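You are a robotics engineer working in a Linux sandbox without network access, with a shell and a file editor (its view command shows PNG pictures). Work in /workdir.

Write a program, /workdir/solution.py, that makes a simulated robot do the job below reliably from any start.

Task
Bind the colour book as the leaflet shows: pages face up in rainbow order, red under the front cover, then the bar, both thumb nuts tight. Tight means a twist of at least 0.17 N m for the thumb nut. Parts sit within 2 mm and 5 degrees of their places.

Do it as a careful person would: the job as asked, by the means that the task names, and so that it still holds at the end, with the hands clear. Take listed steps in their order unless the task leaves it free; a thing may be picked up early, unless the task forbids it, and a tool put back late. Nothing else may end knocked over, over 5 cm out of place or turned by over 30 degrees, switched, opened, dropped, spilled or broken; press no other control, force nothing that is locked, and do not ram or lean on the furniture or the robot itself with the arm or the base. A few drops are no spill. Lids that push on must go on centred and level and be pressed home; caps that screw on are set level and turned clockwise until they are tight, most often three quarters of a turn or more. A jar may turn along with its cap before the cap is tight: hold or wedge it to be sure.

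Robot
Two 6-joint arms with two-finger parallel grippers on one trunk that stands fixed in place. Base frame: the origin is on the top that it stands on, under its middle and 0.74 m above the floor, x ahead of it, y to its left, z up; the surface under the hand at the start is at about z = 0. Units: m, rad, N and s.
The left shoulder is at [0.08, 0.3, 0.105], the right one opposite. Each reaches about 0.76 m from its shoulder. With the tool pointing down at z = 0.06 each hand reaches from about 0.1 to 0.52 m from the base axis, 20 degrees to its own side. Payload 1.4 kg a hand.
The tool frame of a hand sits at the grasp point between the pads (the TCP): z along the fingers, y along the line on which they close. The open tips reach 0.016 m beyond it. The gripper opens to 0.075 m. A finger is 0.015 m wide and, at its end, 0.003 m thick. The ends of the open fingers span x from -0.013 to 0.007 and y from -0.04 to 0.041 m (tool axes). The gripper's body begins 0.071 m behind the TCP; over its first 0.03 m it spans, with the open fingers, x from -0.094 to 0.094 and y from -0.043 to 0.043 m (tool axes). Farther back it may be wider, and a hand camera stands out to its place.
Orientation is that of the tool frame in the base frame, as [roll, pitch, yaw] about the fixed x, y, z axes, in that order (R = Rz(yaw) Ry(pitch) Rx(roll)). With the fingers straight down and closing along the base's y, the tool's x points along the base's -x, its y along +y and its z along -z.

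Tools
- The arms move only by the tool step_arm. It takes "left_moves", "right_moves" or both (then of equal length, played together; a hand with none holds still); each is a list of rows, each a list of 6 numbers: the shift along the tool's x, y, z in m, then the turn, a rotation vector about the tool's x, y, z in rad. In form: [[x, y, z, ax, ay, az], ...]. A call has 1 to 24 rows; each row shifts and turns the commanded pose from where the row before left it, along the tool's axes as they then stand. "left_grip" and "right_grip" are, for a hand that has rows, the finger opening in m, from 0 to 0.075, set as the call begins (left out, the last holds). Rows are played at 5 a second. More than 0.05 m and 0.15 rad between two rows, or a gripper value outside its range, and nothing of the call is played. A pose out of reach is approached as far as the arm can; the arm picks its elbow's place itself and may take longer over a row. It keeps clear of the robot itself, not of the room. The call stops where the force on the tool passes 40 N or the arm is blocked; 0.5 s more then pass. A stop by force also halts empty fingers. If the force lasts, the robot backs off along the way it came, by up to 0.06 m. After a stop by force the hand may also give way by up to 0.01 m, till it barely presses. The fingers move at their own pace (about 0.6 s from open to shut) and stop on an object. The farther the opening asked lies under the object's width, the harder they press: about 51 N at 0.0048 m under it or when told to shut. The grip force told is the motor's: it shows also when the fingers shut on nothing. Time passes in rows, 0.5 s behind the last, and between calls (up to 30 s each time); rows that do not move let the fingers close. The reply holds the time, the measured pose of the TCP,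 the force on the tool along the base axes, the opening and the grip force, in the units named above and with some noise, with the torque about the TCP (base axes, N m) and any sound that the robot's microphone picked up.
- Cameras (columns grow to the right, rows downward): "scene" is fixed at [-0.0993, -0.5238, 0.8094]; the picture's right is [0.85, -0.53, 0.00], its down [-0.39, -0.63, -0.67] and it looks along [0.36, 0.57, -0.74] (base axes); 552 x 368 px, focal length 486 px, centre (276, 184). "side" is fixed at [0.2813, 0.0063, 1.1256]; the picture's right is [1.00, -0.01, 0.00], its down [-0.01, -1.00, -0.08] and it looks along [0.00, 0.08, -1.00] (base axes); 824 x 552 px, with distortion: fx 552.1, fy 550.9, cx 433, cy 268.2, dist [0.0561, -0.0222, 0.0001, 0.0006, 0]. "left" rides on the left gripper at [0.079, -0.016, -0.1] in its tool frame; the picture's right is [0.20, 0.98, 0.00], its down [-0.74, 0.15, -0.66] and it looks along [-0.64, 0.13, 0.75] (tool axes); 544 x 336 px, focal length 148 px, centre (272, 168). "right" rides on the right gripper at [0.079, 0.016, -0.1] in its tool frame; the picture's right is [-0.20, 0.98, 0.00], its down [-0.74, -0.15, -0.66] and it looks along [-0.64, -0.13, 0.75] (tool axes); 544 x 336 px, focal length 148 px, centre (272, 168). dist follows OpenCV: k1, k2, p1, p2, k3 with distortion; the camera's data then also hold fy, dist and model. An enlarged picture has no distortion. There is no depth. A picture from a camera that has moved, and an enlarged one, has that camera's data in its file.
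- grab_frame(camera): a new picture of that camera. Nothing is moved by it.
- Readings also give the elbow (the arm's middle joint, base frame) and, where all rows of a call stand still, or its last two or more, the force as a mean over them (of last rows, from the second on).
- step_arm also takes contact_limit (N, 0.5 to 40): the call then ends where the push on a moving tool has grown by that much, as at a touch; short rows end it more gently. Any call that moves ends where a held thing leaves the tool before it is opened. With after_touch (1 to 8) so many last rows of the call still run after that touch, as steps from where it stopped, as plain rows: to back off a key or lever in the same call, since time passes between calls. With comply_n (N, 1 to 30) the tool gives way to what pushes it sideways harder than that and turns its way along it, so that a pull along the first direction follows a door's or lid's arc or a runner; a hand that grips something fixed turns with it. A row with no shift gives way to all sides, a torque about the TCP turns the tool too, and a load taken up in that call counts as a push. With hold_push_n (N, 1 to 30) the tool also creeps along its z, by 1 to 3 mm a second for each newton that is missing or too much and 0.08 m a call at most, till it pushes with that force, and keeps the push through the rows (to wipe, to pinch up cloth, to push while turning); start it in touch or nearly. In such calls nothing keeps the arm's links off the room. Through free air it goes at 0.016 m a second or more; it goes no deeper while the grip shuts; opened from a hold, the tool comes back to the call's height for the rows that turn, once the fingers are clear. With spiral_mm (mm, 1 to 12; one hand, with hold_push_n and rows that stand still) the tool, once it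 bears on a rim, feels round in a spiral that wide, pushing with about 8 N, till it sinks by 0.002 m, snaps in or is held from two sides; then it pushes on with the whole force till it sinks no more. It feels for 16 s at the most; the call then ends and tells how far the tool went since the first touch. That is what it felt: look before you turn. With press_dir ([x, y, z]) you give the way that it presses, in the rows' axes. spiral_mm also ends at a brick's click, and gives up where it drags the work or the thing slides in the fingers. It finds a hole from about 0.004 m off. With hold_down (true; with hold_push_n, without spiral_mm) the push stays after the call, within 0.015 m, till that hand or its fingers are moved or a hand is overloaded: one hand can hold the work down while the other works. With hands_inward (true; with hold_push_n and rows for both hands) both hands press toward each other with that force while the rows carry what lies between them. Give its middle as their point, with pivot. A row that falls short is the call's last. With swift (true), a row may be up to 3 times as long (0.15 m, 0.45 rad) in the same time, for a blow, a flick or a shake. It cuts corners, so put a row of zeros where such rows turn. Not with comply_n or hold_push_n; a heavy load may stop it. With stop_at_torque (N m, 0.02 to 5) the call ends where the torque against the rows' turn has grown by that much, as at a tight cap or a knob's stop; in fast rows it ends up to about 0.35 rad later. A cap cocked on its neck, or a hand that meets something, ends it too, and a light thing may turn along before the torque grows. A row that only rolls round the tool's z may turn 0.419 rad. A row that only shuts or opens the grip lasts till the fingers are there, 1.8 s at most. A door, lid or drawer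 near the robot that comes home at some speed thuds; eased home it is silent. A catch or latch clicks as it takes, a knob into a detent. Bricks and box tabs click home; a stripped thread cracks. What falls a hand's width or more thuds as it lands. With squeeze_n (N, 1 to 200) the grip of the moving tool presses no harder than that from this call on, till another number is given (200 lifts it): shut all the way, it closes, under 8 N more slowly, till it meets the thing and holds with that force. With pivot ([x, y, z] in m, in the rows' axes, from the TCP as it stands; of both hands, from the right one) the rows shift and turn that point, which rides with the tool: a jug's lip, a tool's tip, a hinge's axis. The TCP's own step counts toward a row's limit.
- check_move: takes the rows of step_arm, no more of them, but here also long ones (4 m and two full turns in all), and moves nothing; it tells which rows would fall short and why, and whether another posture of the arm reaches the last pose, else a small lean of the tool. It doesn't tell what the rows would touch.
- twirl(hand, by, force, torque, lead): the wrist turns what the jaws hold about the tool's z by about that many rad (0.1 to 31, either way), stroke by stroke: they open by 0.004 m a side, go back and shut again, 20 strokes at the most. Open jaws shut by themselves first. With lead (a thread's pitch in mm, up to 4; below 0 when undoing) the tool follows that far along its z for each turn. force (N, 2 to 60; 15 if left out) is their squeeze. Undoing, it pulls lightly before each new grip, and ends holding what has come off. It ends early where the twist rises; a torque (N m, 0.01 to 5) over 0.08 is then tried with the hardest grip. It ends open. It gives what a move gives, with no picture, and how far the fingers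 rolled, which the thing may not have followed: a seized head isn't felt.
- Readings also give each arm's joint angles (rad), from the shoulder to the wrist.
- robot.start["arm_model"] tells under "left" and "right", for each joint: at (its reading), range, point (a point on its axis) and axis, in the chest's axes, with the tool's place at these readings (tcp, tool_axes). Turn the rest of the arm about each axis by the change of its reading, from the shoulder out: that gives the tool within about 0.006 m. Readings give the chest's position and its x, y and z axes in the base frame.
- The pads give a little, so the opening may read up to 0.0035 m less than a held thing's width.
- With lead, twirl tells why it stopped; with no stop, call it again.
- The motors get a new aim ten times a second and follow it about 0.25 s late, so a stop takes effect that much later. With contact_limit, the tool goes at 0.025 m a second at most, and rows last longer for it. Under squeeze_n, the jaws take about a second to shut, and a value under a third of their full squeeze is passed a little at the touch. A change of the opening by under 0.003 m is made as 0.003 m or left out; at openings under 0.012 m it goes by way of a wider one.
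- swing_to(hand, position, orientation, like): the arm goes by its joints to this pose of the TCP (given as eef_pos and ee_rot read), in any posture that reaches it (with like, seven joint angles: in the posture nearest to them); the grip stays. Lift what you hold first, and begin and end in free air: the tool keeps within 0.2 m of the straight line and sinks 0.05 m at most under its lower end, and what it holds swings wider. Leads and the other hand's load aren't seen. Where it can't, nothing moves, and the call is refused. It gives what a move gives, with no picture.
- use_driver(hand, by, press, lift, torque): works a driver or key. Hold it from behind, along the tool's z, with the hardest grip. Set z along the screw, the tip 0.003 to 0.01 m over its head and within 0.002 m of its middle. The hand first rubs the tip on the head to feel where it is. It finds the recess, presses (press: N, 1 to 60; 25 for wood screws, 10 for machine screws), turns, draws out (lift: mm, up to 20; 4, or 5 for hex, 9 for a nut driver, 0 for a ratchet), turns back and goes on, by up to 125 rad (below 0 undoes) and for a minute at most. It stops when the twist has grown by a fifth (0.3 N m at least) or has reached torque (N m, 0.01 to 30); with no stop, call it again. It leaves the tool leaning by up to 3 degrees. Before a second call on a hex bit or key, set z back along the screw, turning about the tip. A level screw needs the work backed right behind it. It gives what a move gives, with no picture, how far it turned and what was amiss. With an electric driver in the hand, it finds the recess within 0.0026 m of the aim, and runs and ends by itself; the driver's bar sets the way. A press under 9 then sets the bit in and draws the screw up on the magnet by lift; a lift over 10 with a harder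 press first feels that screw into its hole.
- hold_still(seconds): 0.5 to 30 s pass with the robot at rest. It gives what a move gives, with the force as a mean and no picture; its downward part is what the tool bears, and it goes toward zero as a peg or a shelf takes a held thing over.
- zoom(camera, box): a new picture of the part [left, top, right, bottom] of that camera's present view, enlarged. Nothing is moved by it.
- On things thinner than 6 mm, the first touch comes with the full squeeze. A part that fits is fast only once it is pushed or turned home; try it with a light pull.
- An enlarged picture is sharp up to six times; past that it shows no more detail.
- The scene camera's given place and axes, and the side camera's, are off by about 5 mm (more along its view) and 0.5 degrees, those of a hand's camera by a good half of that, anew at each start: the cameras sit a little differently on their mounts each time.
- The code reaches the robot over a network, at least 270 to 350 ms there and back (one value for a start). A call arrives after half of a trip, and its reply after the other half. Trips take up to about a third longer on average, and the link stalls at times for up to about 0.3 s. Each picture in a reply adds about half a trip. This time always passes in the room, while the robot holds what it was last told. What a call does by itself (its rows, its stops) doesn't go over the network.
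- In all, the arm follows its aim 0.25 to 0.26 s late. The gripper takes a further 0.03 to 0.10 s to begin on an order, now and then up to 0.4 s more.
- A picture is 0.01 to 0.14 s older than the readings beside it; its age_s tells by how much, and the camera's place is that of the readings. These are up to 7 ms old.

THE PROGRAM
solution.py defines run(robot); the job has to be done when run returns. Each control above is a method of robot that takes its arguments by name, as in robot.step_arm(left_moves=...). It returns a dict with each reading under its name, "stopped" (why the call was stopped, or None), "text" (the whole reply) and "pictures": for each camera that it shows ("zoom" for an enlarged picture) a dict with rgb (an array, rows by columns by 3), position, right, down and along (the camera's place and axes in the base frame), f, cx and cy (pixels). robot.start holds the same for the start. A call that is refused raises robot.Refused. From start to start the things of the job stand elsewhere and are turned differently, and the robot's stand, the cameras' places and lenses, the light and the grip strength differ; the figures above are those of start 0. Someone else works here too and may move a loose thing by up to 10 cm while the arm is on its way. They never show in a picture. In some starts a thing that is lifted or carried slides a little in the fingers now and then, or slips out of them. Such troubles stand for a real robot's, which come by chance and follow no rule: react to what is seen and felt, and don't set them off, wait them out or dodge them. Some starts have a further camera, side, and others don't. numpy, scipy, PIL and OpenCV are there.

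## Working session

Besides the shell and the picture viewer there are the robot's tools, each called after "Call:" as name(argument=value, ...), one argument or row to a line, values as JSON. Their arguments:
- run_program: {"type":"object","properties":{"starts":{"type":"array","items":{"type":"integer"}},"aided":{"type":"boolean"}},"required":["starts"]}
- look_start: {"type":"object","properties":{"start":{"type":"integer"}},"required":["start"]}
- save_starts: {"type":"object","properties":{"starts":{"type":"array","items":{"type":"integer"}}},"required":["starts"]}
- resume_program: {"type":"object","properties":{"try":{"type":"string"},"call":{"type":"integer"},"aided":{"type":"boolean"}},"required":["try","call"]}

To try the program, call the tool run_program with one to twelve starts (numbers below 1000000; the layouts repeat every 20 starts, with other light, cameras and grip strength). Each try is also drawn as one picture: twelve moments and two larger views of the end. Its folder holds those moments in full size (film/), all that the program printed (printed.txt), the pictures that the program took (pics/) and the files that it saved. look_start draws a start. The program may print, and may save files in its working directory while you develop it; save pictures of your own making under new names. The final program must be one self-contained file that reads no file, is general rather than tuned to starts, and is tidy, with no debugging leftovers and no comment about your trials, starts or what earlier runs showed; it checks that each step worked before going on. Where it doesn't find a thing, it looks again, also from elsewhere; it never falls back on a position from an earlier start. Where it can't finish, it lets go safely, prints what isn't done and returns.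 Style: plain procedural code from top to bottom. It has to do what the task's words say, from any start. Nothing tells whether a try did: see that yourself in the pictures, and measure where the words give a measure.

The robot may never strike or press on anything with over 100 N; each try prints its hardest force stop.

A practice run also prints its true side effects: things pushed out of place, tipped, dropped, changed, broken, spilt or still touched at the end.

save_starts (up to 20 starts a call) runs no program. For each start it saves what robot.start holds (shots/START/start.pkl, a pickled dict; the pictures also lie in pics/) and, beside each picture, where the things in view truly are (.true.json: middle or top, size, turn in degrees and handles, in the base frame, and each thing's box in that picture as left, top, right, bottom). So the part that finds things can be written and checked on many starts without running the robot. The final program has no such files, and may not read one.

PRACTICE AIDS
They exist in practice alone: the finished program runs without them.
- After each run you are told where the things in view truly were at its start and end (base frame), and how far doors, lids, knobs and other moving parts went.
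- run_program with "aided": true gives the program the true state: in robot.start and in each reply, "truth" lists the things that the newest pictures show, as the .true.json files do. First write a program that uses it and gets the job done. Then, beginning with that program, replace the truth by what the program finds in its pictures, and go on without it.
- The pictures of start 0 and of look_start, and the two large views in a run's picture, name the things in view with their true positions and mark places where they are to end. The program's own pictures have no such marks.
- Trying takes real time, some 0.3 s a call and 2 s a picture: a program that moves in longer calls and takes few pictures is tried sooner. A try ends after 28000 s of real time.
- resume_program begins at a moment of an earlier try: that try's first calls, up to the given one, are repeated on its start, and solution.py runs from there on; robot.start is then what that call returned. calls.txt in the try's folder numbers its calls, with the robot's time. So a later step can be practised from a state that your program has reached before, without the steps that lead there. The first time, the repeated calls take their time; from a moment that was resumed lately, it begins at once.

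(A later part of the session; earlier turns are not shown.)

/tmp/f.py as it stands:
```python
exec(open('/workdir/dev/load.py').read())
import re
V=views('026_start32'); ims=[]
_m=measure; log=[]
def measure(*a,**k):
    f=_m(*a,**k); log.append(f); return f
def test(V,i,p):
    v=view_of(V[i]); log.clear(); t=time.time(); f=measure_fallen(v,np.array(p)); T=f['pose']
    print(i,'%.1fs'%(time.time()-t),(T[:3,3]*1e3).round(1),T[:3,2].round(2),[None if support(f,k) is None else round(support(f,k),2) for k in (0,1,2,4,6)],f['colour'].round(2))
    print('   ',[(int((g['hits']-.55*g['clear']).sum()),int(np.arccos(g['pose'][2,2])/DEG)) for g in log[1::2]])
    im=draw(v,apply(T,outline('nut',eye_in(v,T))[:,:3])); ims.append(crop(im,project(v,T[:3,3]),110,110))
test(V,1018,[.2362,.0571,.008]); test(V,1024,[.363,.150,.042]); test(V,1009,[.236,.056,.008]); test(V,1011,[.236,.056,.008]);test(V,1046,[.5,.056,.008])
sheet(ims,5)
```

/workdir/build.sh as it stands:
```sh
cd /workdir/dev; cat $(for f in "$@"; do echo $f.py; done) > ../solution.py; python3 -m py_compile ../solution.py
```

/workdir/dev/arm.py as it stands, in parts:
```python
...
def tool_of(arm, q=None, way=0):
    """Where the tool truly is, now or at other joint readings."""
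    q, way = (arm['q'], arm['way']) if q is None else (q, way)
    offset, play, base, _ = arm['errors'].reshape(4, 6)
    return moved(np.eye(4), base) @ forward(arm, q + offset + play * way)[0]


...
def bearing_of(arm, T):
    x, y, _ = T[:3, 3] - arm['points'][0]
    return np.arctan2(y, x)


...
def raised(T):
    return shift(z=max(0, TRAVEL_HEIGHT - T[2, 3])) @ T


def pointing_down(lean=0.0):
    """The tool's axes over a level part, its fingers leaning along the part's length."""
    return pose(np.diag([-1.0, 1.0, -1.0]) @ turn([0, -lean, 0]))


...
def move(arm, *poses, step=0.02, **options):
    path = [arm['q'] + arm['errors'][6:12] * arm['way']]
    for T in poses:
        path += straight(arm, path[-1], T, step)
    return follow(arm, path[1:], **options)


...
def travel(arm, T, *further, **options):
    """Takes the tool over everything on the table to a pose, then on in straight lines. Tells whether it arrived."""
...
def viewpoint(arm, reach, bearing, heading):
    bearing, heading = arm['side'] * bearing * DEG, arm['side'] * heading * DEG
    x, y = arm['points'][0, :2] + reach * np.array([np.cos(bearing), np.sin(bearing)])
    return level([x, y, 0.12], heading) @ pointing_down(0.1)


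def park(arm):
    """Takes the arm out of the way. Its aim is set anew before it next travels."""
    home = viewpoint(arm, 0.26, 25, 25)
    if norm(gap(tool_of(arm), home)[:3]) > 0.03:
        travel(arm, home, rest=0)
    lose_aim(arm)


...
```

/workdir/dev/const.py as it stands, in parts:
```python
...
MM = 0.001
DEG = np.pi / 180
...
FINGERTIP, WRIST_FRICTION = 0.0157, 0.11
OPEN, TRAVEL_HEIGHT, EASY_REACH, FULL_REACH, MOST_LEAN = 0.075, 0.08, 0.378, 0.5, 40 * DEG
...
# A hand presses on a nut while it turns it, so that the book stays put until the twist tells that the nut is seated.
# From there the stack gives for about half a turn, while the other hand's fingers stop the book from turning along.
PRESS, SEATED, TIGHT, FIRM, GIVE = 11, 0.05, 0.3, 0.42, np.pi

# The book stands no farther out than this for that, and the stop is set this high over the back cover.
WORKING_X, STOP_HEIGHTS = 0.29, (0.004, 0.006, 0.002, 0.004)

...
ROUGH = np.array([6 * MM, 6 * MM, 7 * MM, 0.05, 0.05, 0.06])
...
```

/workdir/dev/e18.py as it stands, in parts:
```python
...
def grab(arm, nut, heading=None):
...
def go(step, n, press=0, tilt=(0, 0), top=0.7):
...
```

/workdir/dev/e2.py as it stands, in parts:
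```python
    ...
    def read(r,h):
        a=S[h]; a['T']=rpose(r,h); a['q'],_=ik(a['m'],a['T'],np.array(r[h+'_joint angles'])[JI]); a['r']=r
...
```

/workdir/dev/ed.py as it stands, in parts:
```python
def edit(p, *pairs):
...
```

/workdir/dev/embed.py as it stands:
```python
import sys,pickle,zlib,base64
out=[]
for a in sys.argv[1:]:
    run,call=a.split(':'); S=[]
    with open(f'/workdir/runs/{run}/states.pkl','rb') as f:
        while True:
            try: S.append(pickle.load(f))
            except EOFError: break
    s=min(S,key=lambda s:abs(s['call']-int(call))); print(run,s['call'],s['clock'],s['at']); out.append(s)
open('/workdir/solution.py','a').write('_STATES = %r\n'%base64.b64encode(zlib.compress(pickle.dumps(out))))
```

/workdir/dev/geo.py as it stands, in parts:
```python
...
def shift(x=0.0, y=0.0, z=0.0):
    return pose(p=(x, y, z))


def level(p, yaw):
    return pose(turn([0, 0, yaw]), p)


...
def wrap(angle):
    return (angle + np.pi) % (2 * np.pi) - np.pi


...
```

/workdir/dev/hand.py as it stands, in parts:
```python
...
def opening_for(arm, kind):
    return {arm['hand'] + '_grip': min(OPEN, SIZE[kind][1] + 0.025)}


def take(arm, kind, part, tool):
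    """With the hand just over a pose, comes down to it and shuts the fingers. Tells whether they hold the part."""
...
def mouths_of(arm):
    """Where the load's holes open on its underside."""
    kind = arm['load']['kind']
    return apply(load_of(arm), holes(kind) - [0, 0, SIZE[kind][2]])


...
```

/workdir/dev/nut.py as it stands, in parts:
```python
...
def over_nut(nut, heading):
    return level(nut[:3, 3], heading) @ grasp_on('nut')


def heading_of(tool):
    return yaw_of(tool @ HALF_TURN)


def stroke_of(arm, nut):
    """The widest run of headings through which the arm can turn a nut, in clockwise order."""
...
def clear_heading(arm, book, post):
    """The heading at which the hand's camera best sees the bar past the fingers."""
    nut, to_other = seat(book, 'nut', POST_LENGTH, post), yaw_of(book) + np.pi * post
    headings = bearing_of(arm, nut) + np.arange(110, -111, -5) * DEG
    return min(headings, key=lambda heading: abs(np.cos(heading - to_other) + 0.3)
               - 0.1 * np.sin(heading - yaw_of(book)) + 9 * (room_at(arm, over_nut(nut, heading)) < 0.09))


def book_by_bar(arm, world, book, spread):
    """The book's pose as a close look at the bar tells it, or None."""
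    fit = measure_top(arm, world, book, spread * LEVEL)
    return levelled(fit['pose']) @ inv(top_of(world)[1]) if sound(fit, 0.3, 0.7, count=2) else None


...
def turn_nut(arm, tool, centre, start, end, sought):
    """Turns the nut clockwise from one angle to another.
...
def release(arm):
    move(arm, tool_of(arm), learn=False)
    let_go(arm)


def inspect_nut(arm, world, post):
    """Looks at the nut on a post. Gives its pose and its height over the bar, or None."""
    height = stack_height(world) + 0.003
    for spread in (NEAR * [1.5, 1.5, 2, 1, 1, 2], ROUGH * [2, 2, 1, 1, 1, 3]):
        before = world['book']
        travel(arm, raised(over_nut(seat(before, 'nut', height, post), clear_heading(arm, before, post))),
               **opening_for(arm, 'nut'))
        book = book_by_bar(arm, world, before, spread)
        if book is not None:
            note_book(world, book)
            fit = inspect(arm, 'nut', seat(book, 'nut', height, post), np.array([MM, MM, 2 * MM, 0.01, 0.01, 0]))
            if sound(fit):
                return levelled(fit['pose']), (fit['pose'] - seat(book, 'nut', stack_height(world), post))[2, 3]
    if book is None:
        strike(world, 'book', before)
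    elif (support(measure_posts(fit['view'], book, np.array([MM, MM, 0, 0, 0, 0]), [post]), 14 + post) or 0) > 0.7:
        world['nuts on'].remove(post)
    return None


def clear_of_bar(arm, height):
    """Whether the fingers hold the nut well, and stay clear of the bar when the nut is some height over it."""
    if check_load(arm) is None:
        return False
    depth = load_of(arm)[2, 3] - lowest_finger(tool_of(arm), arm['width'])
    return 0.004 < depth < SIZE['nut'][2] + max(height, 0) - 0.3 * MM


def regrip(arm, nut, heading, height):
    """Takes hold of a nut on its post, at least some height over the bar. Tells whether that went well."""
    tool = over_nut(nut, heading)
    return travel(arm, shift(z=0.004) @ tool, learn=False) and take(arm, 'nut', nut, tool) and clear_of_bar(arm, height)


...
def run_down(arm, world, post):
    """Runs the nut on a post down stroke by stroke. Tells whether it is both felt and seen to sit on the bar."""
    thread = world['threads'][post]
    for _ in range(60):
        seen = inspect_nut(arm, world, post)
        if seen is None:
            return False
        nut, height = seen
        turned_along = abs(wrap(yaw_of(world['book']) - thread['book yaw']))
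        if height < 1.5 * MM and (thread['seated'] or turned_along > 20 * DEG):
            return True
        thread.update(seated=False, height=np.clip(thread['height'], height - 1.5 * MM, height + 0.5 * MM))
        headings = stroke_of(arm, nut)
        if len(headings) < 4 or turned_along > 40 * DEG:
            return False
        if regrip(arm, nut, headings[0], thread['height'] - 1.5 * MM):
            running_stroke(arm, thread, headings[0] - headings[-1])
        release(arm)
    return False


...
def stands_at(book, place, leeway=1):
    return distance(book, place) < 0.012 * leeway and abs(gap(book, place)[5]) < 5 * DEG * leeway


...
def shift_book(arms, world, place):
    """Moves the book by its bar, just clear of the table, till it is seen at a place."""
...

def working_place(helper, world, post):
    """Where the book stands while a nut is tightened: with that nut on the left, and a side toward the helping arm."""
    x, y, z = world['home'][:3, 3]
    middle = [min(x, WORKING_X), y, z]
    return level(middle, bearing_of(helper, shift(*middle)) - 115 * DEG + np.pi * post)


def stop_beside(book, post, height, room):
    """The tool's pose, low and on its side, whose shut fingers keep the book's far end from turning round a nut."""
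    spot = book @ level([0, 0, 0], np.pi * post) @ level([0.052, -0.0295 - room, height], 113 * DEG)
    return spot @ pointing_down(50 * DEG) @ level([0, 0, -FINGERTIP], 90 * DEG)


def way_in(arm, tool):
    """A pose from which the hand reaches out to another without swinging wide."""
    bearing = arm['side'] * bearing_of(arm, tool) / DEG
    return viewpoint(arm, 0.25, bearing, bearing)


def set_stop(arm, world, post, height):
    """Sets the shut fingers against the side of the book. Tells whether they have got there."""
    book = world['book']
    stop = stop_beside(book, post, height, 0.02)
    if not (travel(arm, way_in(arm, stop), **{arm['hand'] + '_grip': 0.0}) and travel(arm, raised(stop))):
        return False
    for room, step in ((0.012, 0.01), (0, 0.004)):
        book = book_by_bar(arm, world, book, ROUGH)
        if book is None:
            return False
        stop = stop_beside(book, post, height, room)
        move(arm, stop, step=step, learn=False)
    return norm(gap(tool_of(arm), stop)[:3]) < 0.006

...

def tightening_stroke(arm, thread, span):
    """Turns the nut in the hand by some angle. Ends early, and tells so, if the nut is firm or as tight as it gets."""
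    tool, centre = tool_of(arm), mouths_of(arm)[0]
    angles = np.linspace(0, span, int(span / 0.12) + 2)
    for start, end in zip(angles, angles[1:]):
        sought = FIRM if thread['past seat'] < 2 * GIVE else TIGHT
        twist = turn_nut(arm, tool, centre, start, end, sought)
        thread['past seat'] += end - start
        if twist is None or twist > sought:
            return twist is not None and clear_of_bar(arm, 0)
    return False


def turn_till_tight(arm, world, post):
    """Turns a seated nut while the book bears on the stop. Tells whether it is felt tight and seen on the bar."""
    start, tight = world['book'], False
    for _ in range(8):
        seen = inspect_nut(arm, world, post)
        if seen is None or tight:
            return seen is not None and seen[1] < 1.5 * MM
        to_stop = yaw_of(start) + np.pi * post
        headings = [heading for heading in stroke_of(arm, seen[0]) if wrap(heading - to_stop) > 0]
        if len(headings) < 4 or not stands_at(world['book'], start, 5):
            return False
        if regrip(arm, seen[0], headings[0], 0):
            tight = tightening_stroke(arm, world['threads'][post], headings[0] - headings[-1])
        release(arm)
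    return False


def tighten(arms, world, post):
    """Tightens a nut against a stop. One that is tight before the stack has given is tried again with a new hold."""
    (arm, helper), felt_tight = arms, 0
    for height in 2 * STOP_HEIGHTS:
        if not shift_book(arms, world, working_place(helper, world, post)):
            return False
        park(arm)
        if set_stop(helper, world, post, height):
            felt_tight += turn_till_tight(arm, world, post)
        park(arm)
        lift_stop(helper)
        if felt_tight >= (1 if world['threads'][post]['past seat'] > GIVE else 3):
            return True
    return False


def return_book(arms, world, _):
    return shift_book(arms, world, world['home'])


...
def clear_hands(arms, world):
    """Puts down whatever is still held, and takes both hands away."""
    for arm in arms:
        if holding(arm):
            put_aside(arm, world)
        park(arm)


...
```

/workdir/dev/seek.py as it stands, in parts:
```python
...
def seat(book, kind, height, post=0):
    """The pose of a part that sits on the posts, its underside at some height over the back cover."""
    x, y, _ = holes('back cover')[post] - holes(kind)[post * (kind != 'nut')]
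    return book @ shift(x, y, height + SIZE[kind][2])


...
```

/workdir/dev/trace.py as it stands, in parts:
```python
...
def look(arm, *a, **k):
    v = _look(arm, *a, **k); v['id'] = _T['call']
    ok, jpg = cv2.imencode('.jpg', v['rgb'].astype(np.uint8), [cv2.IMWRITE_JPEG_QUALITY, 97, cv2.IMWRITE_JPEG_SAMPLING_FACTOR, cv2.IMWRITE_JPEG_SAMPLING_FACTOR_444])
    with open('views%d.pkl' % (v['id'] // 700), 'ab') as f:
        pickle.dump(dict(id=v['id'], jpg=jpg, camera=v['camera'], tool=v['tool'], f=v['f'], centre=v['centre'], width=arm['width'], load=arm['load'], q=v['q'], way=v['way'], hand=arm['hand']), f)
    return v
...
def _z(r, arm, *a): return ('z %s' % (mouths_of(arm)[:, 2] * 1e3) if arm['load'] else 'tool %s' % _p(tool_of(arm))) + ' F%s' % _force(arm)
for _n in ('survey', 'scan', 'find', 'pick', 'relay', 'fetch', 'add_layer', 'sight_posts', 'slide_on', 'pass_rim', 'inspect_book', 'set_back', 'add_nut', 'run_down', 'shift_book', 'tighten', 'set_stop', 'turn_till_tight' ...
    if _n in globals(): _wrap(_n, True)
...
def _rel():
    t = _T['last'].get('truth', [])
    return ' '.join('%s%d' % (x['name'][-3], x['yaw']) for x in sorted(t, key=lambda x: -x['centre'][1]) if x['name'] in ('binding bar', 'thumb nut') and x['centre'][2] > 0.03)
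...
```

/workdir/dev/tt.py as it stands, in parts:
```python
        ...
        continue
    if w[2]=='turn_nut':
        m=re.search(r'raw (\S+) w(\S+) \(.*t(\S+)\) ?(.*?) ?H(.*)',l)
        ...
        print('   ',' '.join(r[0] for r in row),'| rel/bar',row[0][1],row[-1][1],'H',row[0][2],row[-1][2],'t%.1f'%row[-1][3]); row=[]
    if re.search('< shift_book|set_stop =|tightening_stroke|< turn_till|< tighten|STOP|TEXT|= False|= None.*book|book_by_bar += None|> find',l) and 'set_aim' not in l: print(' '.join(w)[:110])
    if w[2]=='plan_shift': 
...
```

```bash
cd /workdir && cp dev/nut.py dev/nut_stop048.txt && cp dev/const.py dev/const_048.txt && cat dev/ed.py && python3 - <<'E'
import sys; sys.path.insert(0,'dev')
s=open('dev/nut.py').read()
a=s.index('def working_place'); b=s.index('def tightening_stroke')
s=s[:a]+'''def working_place(helper, world, post):
    """Where the book stands while a nut is tightened: with its other end toward the helping arm."""
    x, y, z = world['home'][:3, 3]
    middle = [min(x, WORKING_X), y, z]
    return level(middle, bearing_of(helper, shift(*middle)) + np.pi * (1 - post))


def hold_on(book, post):
    """The tool's pose, leaning away from a nut, whose fingers take the whole stack by its other end."""
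    end = book @ level([0, 0, 0], np.pi * (1 - post)) @ shift(-HOLD_X, 0, HOLD_Z)
    return end @ pointing_down(MOST_LEAN) @ shift(z=-FINGERTIP)


def way_in(arm, tool):
    """A pose from which the hand reaches out to another without swinging wide."""
    bearing = arm['side'] * bearing_of(arm, tool) / DEG
    return viewpoint(arm, 0.25, bearing, bearing)


def hold_book(arm, world, post):
    """Takes hold of the book where it stands. Tells whether the stack is between the fingers."""
    hold = hold_on(world['book'], post)
    if not (travel(arm, way_in(arm, hold), **opening_for(arm, 'page')) and travel(arm, raised(hold))):
        return False
    book = book_by_bar(arm, world, world['book'], ROUGH)
    if book is None:
        return False
    hold = hold_on(book, post)
    return move(arm, hold, step=0.008, learn=False) and take(arm, 'page', book, hold)


'''+s[b:]
a=s.index('def turn_till_tight'); b=s.index('def return_book')
s=s[:a]+'''def turn_till_tight(arm, world, post):
    """Turns a seated nut, in strokes that keep clear of the other hand. Tells whether it is felt and seen to be home."""
    start, tight = world['book'], False
    across = heading_of(hold_on(start, post)) - 85 * DEG
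    for _ in range(12):
        seen = inspect_nut(arm, world, post, across)
        if seen is None or tight:
            return seen is not None and seen[1] < 1.5 * MM
        headings = [heading for heading in stroke_of(arm, seen[0]) if abs(wrap(heading - across)) < 40 * DEG]
        if len(headings) < 4 or not stands_at(world['book'], start, 3):
            return False
        if regrip(arm, seen[0], headings[0], 0):
            tight = tightening_stroke(arm, world['threads'][post], headings[0] - headings[-1])
        release(arm)
    return False


def tighten(arms, world, post):
    """Tightens a nut while the book is held. One that is tight before the stack has given is tried in a new hold."""
    (arm, helper), felt_tight = arms, 0
    for _ in range(8):
        if not shift_book(arms, world, working_place(helper, world, post)):
            return False
        park(arm)
        if hold_book(helper, world, post):
            felt_tight += turn_till_tight(arm, world, post)
        park(arm)
        release(helper)
        travel(helper, way_in(helper, tool_of(helper)))
        if felt_tight >= (1 if world['threads'][post]['past seat'] > GIVE else 3):
            return True
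    return False


'''+s[b:]
s=s.replace('''def inspect_nut(arm, world, post):
    """Looks at the nut on a post. Gives its pose and its height over the bar, or None."""''','''def inspect_nut(arm, world, post, heading):
    """Looks at the nut on a post. Gives its pose and its height over the bar, or None."""''')
s=s.replace('''        travel(arm, raised(over_nut(seat(before, 'nut', height, post), clear_heading(arm, before, post))),
               **opening_for(arm, 'nut'))''','''        travel(arm, raised(over_nut(seat(before, 'nut', height, post), heading)), **opening_for(arm, 'nut'))''')
s=s.replace('''        seen = inspect_nut(arm, world, post)
        if seen is None:''','''        seen = inspect_nut(arm, world, post, clear_heading(arm, world['book'], post))
        if seen is None:''')
open('dev/nut.py','w').write(s)
s=open('dev/const.py').read()
s=s.replace('''while the other hand's fingers stop the book from turning along.''','''while the other hand holds the book.''')
s=s.replace('''# The book stands no farther out than this for that, and the stop is set this high over the back cover.
WORKING_X, STOP_HEIGHTS = 0.29, (0.004, 0.006, 0.002, 0.004)''','''# How far out the book stands for that at most, and where on it the holding fingertips are.
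WORKING_X, HOLD_X, HOLD_Z = 0.29, 0.063, 0.002''')
open('dev/const.py','w').write(s)
s=open('dev/trace.py').read()
s=s.replace("'set_stop'","'hold_book'")
open('dev/trace.py','w').write(s)
s=open('dev/tt.py').read()
s=s.replace("set_stop =","< hold_book").replace("    if w[2]=='turn_nut':","    if w[2]=='move' and 'True' in l: continue\n    if w[2]=='turn_nut':")
open('dev/tt.py','w').write(s)
E
sh build.sh const geo vis det arm seek hand nut trace && python3 dev/embed.py 036_start45:1070
```

```text
def edit(p, *pairs):
    p='/workdir/dev/'+p+'.py'; s=open(p).read()
    for a,b in pairs:
        if isinstance(a,tuple):
            i=s.index(a[0]); a=s[i:s.index(a[1],i) if a[1] else None]
        assert s.count(a)==1,(p,a,s.count(a))
        s=s.replace(a,b)
    open(p,'w').write(s)
036_start45 1070 1942.8 ('tighten', 0)
```

Call:
resume_program(
  try="036_start45",
  call=1070,
  aided=true,
)

```text
start 45: the program ran to its end; ended at 1948 s after 3 calls; force stops 0; side effects: none; picture: runs/049_start45/film.png
truly, at the start (base frame, m): back cover middle [0.347, -0.005, 0.024], turned -90.0 degrees; pink page middle [0.364, 0.222, 0.016], turned -1.0 degrees; purple page middle [0.39, -0.411, 0.016], turned 0.0 degrees; blue page middle [0.39, -0.159, 0.016], turned 0.0 degrees; green page middle [0.366, 0.39, 0.016], turned -1.0 degrees; yellow page middle [0.362, 0.138, 0.016], turned -1.0 degrees; orange page middle [0.39, -0.327, 0.016], turned 0.0 degrees; red page middle [0.365, 0.306, 0.016], turned -1.0 degrees; front cover middle [0.39, -0.243, 0.016], turned 0.0 degrees; binding bar middle [0.239, 0.216, 0.01], turned -91.0 degrees; thumb nut middle [0.265, -0.175, 0.012], turned 180.0 degrees; thumb nut middle [0.249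, -0.254, 0.012], turned -29.0 degrees; right page board middle [0.35, -0.285, 0.007], turned -90.0 degrees; left page board middle [0.324, 0.265, 0.007], turned -91.0 degrees; blue t-shirt middle [0.611, 0.389, 0.036], its own corners (two of the hem, then the upper outer ends) [[0.532, 0.385, 0.005], [0.604, 0.393, 0.005], [0.66, 0.291, 0.005], [0.556, 0.466, 0.005]], the middle of its top edge [0.695, 0.367, 0.009], 21% lying open; washing basket middle [0.608, 0.38, 0.03], turned -90.0 degrees
truly, at the end (base frame, m): back cover middle [0.301, 0.024, 0.024], turned -114.0 degrees; pink page middle [0.301, 0.024, 0.006], turned -113.0 degrees; purple page middle [0.301, 0.024, 0.009], turned -114.0 degrees; green page middle [0.301, 0.024, 0.015], turned -114.0 degrees; yellow page middle [0.301, 0.024, 0.018], turned -114.0 degrees; orange page middle [0.301, 0.024, 0.021], turned -113.0 degrees; red page middle [0.301, 0.024, 0.024], turned -114.0 degrees; front cover middle [0.301, 0.024, 0.028], turned -114.0 degrees; binding bar middle [0.317, 0.017, 0.034], turned -114.0 degrees; thumb nut middle [0.337, 0.061, 0.044], turned -62.0 degrees; thumb nut middle [0.298, -0.027, 0.044], turned -138.0 degrees; right page board middle [0.35, -0.285, 0.007], turned -90.0 degrees; left page board middle [0.325, 0.268, 0.007], turned -91.0 degrees; colour book leaflet middle [0.602, -0.028, 0.133], turned -87.0 degrees; washing basket middle [0.608, 0.38, 0.03], turned -90.0 degrees; blue t-shirt middle [0.611, 0.389, 0.036], its own corners (two of the hem, then the upper outer ends) [[0.532, 0.385, 0.005], [0.604, 0.393, 0.005], [0.66, 0.291, 0.005], [0.556, 0.466, 0.005]], the middle of its top edge [0.695, 0.367, 0.009], 21% lying open
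:
                    ~~~~~~~~~~~^^^^^^^^^^^^^^^^^^^^^^^^^^
  File "solution.py", line 2002, in g
    return f(arms, world, *a)
  File "solution.py", line 1943, in g
    try: r = f(*a, **k)
             ~^^^^^^^^^
  File "solution.py", line 1759, in add_nut
    if run_down(arm, world, post):
       ~~~~~~~~^^^^^^^^^^^^^^^^^^
  File "solution.py", line 1943, in g
    try: r = f(*a, **k)
             ~^^^^^^^^^
  File "solution.py", line 1722, in run_down
    if height < 1.5 * MM and (thread['seated'] or turned_along > 20 * DEG):
                              ~~~~~~^^^^^^^^^^
KeyError: 'seated'
```

```bash
cd /workdir && python3 dev/tt.py 049_start45 | cut -c1-230 | head -90
```

```text
  File "solution.py", line 2028, in run
    globals().get('experiment', globals().get('bind'))(state['arms'], state['world'])
    ~~~~~~~~~~~~~~~~~~~~~~~~~~~~~~~~~~~~~~~~~~~~~~~~~~^^^^^^^^^^^^^^^^^^^^^^^^^^^^^^^
  File "solution.py", line 1901, in bind
    while steps and steps[0][0](arms, world, steps[0][1]):
                    ~~~~~~~~~~~^^^^^^^^^^^^^^^^^^^^^^^^^^
  File "solution.py", line 2002, in g
    return f(arms, world, *a)
  File "solution.py", line 1943, in g
    try: r = f(*a, **k)
             ~^^^^^^^^^
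  File "solution.py", line 1759, in add_nut
    if run_down(arm, world, post):
       ~~~~~~~~^^^^^^^^^^^^^^^^^^
  File "solution.py", line 1943, in g
    try: r = f(*a, **k)
             ~^^^^^^^^^
  File "solution.py", line 1722, in run_down
    if height < 1.5 * MM and (thread['seated'] or turned_along > 20 * DEG):
                              ~~~~~~^^^^^^^^^^
KeyError: 'seated'
```

```bash
cd /workdir && cat > dev/e21.py <<'E'

def experiment(arms, world):
    world.setdefault('home', world['book'])
    for post in (0, 1):
        world['threads'][post] = {'past seat': 0.0}
        tighten(arms, world, post)
    return_book(arms, world, None); clear_hands(arms, world)
E
sh build.sh const geo vis det arm seek hand nut trace e21 && python3 dev/embed.py 036_start45:1070
```

```text
036_start45 1070 1942.8 ('tighten', 0)
```

Call:
resume_program(
  try="036_start45",
  call=1070,
  aided=true,
)

```text
start 45: the program ran to its end; ended at 2377 s after 212 calls; force stops 0; side effects: none; picture: runs/050_start45/film.png
truly, at the start (base frame, m): back cover middle [0.347, -0.005, 0.024], turned -90.0 degrees; pink page middle [0.364, 0.222, 0.016], turned -1.0 degrees; purple page middle [0.39, -0.411, 0.016], turned 0.0 degrees; blue page middle [0.39, -0.159, 0.016], turned 0.0 degrees; green page middle [0.366, 0.39, 0.016], turned -1.0 degrees; yellow page middle [0.362, 0.138, 0.016], turned -1.0 degrees; orange page middle [0.39, -0.327, 0.016], turned 0.0 degrees; red page middle [0.365, 0.306, 0.016], turned -1.0 degrees; front cover middle [0.39, -0.243, 0.016], turned 0.0 degrees; binding bar middle [0.239, 0.216, 0.01], turned -91.0 degrees; thumb nut middle [0.265, -0.175, 0.012], turned 180.0 degrees; thumb nut middle [0.249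, -0.254, 0.012], turned -29.0 degrees; right page board middle [0.35, -0.285, 0.007], turned -90.0 degrees; left page board middle [0.324, 0.265, 0.007], turned -91.0 degrees; blue t-shirt middle [0.611, 0.389, 0.036], its own corners (two of the hem, then the upper outer ends) [[0.532, 0.385, 0.005], [0.604, 0.393, 0.005], [0.66, 0.291, 0.005], [0.556, 0.466, 0.005]], the middle of its top edge [0.695, 0.367, 0.009], 21% lying open; washing basket middle [0.608, 0.38, 0.03], turned -90.0 degrees
truly, at the end (base frame, m): back cover middle [0.304, 0.019, 0.024], turned -89.0 degrees; pink page middle [0.304, 0.019, 0.006], turned -89.0 degrees; purple page middle [0.304, 0.019, 0.009], turned -89.0 degrees; green page middle [0.304, 0.019, 0.015], turned -89.0 degrees; yellow page middle [0.304, 0.019, 0.018], turned -89.0 degrees; orange page middle [0.304, 0.019, 0.021], turned -89.0 degrees; red page middle [0.304, 0.02, 0.024], turned -89.0 degrees; front cover middle [0.304, 0.02, 0.028], turned -89.0 degrees; binding bar middle [0.322, 0.02, 0.033], turned -89.0 degrees; thumb nut middle [0.321, 0.067, 0.043], turned 157.0 degrees; thumb nut middle [0.323, -0.029, 0.043], turned 49.0 degrees; right page board middle [0.35, -0.285, 0.007], turned -90.0 degrees; left page board middle [0.324, 0.269, 0.007], turned -91.0 degrees; blue t-shirt middle [0.611, 0.389, 0.036], its own corners (two of the hem, then the upper outer ends) [[0.532, 0.385, 0.005], [0.604, 0.393, 0.005], [0.66, 0.291, 0.005], [0.556, 0.466, 0.005]], the middle of its top edge [0.695, 0.367, 0.009], 21% lying open; washing basket middle [0.608, 0.38, 0.03], turned -90.0 degrees
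```

```bash
cd /workdir && python3 dev/tt.py 050_start45 | cut -c1-230 | head -90
```

```text
1070 1944   shift L lean 0 ('292.5', '19.8', '-114.6') ('290.0', '17.1', '-126.0')
1079 1966   shift L lean 0 ('291.0', '17.8', '-125.4') ('290.0', '17.1', '-126.0')
1081 1968 < shift_book = True
1089 1992 < hold_book = True
    .16* .13* .14* .16* .10* .13* .13* .20* .19* .17* .19* | rel/bar 46/-124 -20/-124 H [253.8 -30.    6.6] [253.6 -29.6   6.7] t0.6
1107 2025 tightening_stroke = False past 75
    .16 .14 .14 .16 .17 .14 .17 .14 .15 .16 .15 | rel/bar -26/-124 -96/-124 H [253.7 -29.5   6.6] [253.7 -29.3   6.7] t0.3
1129 2065 tightening_stroke = False past 150
    .15* .18* .16* .46* .28* .11 .33 .82 | rel/bar -103/-124 -117/-124 H [253.8 -29.3   6.7] [253.8 -29.2   6.8] t0.5
1151 2102 tightening_stroke = True past 205
1158 2111 < turn_till_tight = True
1164 2126 < tighten = True
1164 2126   shift L lean 0 ('290.2', '19.2', '-125.1') ('290.0', '17.1', '54.0')
1177 2161   shift L lean 0 ('287.6', '19.9', '53.8') ('290.0', '17.1', '54.0')
1180 2168 < shift_book = True
1188 2196 < hold_book = True
    .13 .14 .10 .13 .13 .10 .14 .12 .14 .14 .18 | rel/bar -31/55 -99/55 H [250.1 -27.5   7.2] [250.1 -27.4   7.3] t0.6
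1207 2232 tightening_stroke = False past 75
    .11* .12* .12* .11* .14* .16* .19* .16* .15* .12* .14* | rel/bar -105/55 -173/55 H [250.1 -27.2   7.2] [250.2 -27.1   7.3] t0.9
1229 2272 tightening_stroke = False past 150
    .16* .15* .16* .16* .16* .16* .14* .19* .15 .61 | rel/bar -180/55 137/55 H [250.1 -27.1   7.2] [250.1 -27.    7.3] t0.6
1253 2313 tightening_stroke = True past 218
1260 2323 < turn_till_tight = True
1266 2337 < tighten = True
1266 2337   shift L lean 0 ('287.0', '22.5', '53.8') ('295.6', '17.1', '-90.0')
1278 2368   shift L lean 0 ('296.9', '16.0', '-89.7') ('295.6', '17.1', '-90.0')
1280 2369 < shift_book = True
```

```bash
cd /workdir && python3 - <<'E'
import sys; sys.path.insert(0,'dev')
from ed import edit
edit('nut',(('def tightening_stroke','def tighten('),'''def tightening_stroke(arm, thread, span):
    """Turns the nut in the hand by some angle or till it is tight, in ever shorter steps. Tells whether it is tight."""
    tool, centre, turned, twist = tool_of(arm), mouths_of(arm)[0], 0.0, 0.0
    while turned < span - 0.02 and twist < TIGHT:
        step = (TIGHT + 0.12 - twist) / WIND_UP
        if twist < TIGHT / 2:
            step = min(max(step, GIVE - thread['past seat']), 0.45, span - turned)
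        twist = turn_nut(arm, tool, centre, turned, turned + step, TIGHT)
        if twist is None:
            return False
        turned += step
        thread['past seat'] += step
    return twist >= TIGHT and clear_of_bar(arm, 0)


def turn_till_tight(arm, world, post):
    """Turns a nut that is seen to sit on the bar till it is tight, in strokes that keep clear of the other hand."""
    start = world['book']
    across = heading_of(hold_on(start, post)) - 85 * DEG
    for _ in range(12):
        seen = inspect_nut(arm, world, post, across)
        if seen is None or not stands_at(world['book'], start, 3):
            return False
        nut, height = seen
        headings = [heading for heading in stroke_of(arm, nut) if abs(wrap(heading - across)) < 40 * DEG]
        if len(headings) < 4:
            return False
        held = regrip(arm, nut, headings[0], 0)
        tight = held and tightening_stroke(arm, world['threads'][post], headings[0] - headings[-1])
        release(arm)
        if tight:
            return height < 1.5 * MM
    return False


'''))
edit('const',(('# A hand presses on a nut','# How far out the book'),'''# A hand presses on a nut while it turns it, so that the book stays put until the twist tells that the nut is seated.
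# From there the stack gives for at least some angle. Then the twist rises by so much for each radian of the hand.
PRESS, SEATED, TIGHT, GIVE, WIND_UP = 11, 0.05, 0.3, 130 * DEG, 4.5

'''))
E
cat > dev/e22.py <<'E'

def experiment(arms, world):
    world.setdefault('home', world['book'])
    arm, helper = arms
    world['threads'][0] = {'past seat': 0.0}
    tighten(arms, world, 0)
    hold_book(helper, world, 0)
    across = heading_of(hold_on(world['book'], 0)) - 85 * DEG
    nut, _ = inspect_nut(arm, world, 0, across)
    look(arm); t = [int(x[1:]) for x in _rel().split()]
    grab(arm, nut, (t[0] + 21 - across / DEG + 22) % 45 - 22 + across / DEG)
    go(-0.04, 8, 3); go(0.05, 10, 3, top=0.5)
    release(arm)
E
sh build.sh const geo vis det arm seek hand nut trace e18 e22 && python3 dev/embed.py 036_start45:1070
```

```text
036_start45 1070 1942.8 ('tighten', 0)
```

Call:
resume_program(
  try="036_start45",
  call=1070,
  aided=true,
)

```text
start 45: the program ran to its end; ended at 2176 s after 125 calls; force stops 0; side effects: cb back is still touched; cb green is still touched; cb red is still touched; cb pink is still touched; cb yellow is still touched; cb blue is still touched; picture: runs/051_start45/film.png
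truly, at the start (base frame, m): back cover middle [0.347, -0.005, 0.024], turned -90.0 degrees; pink page middle [0.364, 0.222, 0.016], turned -1.0 degrees; purple page middle [0.39, -0.411, 0.016], turned 0.0 degrees; blue page middle [0.39, -0.159, 0.016], turned 0.0 degrees; green page middle [0.366, 0.39, 0.016], turned -1.0 degrees; yellow page middle [0.362, 0.138, 0.016], turned -1.0 degrees; orange page middle [0.39, -0.327, 0.016], turned 0.0 degrees; red page middle [0.365, 0.306, 0.016], turned -1.0 degrees; front cover middle [0.39, -0.243, 0.016], turned 0.0 degrees; binding bar middle [0.239, 0.216, 0.01], turned -91.0 degrees; thumb nut middle [0.265, -0.175, 0.012], turned 180.0 degrees; thumb nut middle [0.249, -0.254, 0.012], turned -29.0 degrees; right page board middle [0.35, -0.285, 0.007], turned -90.0 degrees; left page board middle [0.324, 0.265, 0.007], turned -91.0 degrees; blue t-shirt middle [0.611, 0.389, 0.036], its own corners (two of the hem, then the upper outer ends) [[0.532, 0.385, 0.005], [0.604, 0.393, 0.005], [0.66, 0.291, 0.005], [0.556, 0.466, 0.005]], the middle of its top edge [0.695, 0.367, 0.009], 21% lying open; washing basket middle [0.608, 0.38, 0.03], turned -90.0 degrees
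truly, at the end (base frame, m): back cover middle [0.298, 0.025, 0.024], turned -124.0 degrees; pink page middle [0.298, 0.025, 0.006], turned -123.0 degrees; purple page middle [0.298, 0.025, 0.009], turned -124.0 degrees; blue page middle [0.298, 0.025, 0.012], turned -124.0 degrees; green page middle [0.298, 0.025, 0.015], turned -124.0 degrees; yellow page middle [0.298, 0.025, 0.018], turned -124.0 degrees; orange page middle [0.298, 0.025, 0.021], turned -124.0 degrees; red page middle [0.298, 0.026, 0.024], turned -124.0 degrees; front cover middle [0.298, 0.026, 0.027], turned -124.0 degrees; binding bar middle [0.313, 0.016, 0.033], turned -124.0 degrees; thumb nut middle [0.34, 0.055, 0.043], turned 120.0 degrees; thumb nut middle [0.286, -0.025, 0.044], turned -148.0 degrees; left page board middle [0.325, 0.268, 0.007], turned -91.0 degrees; colour book leaflet middle [0.602, -0.028, 0.133], turned -87.0 degrees; right page board middle [0.35, -0.285, 0.007], turned -90.0 degrees; washing basket middle [0.608, 0.38, 0.03], turned -90.0 degrees
```

```bash
cd /workdir && python3 dev/tt.py 051_start45 | cut -c1-230 | head -90; grep -E "OVER|Error" runs/051_start45/trace.txt | cut -c1-220
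```

```text
1070 1944   shift L lean 0 ('292.5', '19.8', '-114.6') ('290.0', '17.1', '-126.0')
1079 1966   shift L lean 0 ('291.0', '17.8', '-125.4') ('290.0', '17.1', '-126.0')
1081 1968 < shift_book = True
1089 1992 < hold_book = True
    .17* .17* .15* | rel/bar 27/-124 -21/-124 H [253.5 -30.4   6.4] [253.5 -30.4   6.4] t0.5
1099 2011 tightening_stroke = False past 75
    .15 .13 .18 .17 .18 .20 .16 | rel/bar -47/-124 -97/-124 H [253.7 -30.3   6.4] [253.9 -30.1   6.4] t0.7
1117 2045 tightening_stroke = False past 150
    .13* .15* .19* .16* .52* | rel/bar -101/-124 -116/-124 H [253.8 -29.8   6.3] [253.7 -29.6   6.4] t1.5
1135 2074 tightening_stroke = True past 174
1139 2081 < turn_till_tight = True
1145 2095 < tighten = True
1150 2106 < hold_book = True
1159  2120  OVER grab -38.000000000000014
1175  2144  OVER p3 t(0, 0) -113:-0.12 -111:-0.16 -109:-0.16 -106:-0.15 -104:-0.13 -102:-0.14 -99:-0.14 -97:-0.08 Fz2 M-0.16 -0.10 w22.1 z54.6 t1.1 bar -124 [0]
1191  2169  OVER p3 t(0, 0) -99:0.14 -102:0.14 -105:0.16 -108:0.16 -111:0.17 -113:0.16 -117:0.21 -116:0.56 Fz-4 M-0.04 0.19 w22.4 z54.1 t1.4 bar -124 [1]
```

```bash
cd /workdir && ls runs/050_start45/film | head -20; python3 - <<'E'
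import cv2,glob,numpy as np
fs=sorted(glob.glob('/workdir/runs/050_start45/film/*'))
ims=[cv2.imread(f) for f in fs]
print([i.shape for i in ims][:3])
ims=[i for i in ims if i.shape==ims[0].shape]
sel=[ims[k] for k in (2,3,7,8)]
cv2.imwrite('/tmp/a.png',np.vstack([np.hstack(sel[:2]),np.hstack(sel[2:])]))
E
```

```text
00_1943s.png
01_1943s.png
02_2046s.png
03_2046s.png
04_2046s.png
05_2154s.png
06_2154s.png
07_2268s.png
08_2268s.png
09_2268s.png
10_2377s.png
11_2377s.png
[(400, 640, 3), (400, 640, 3), (400, 640, 3)]
```

View /tmp/a.png

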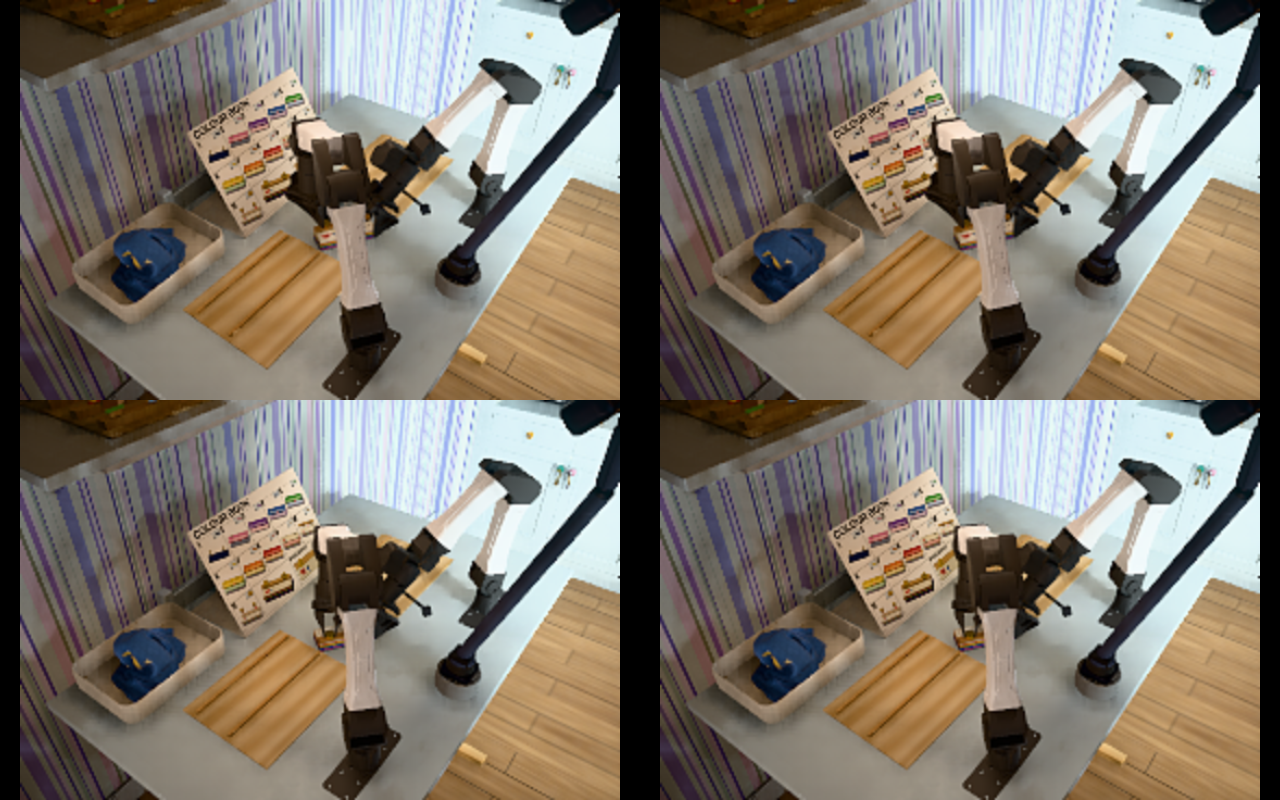

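```bash
cd /workdir && ls runs | grep ^029 | tr '\n' ' '; df -h . | tail -1; du -sh runs; sh build.sh const geo vis det arm seek hand nut trace && cp solution.py dev/sol_052.txt; cat dev/stat.py
```

```text
029_start34 029_start35 029_start36 029_start37 029_start38 029_start39 029_start42 029_start44 029_start45 029_start47 029_start50 029_start51 /dev/vda        252G  4.5G   77G   6% /
2.9G	runs
import sys,re,glob
for run in sys.argv[1:]:
  for d in sorted(glob.glob(f'/workdir/runs/{run}*')):
    out=[];n=0
    for l in open(d+'/trace.txt'):
        w=l.split()
        if len(w)<3: continue
        if '> add_layer' in l or '> add_nut' in l: out.append('\n %s@%s/%s:'%(re.sub(r'.*\] +','',l).split()[0],w[0],w[1]))
        elif w[2] in('tip_through_hole','tips_in_holes'): n+=1; k=w[2]=='tips_in_holes'; out+=['(blind)'] if ' None' in l else []
        elif w[2]=='lower_shoulder' and n: out.append('%s%d'%('L' if k else 'T',n)); n=0
        elif '< slide_on' in l: out.append('ok' if 'True' in l else 'FAIL'); n=0
        elif '< sight_posts' in l and 'None' in l: out.append('NOSIGHT')
        elif '> relay' in l: out.append('relay')
        elif '> find' in l: out.append('FIND')
        elif '< pick' in l and 'False' in l: out.append('NOPICK')
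        elif w[2] in('STOP','SOUND'): out.append(' '.join(w[2:8]))
    print(d.split('/')[-1],' '.join(out))
```

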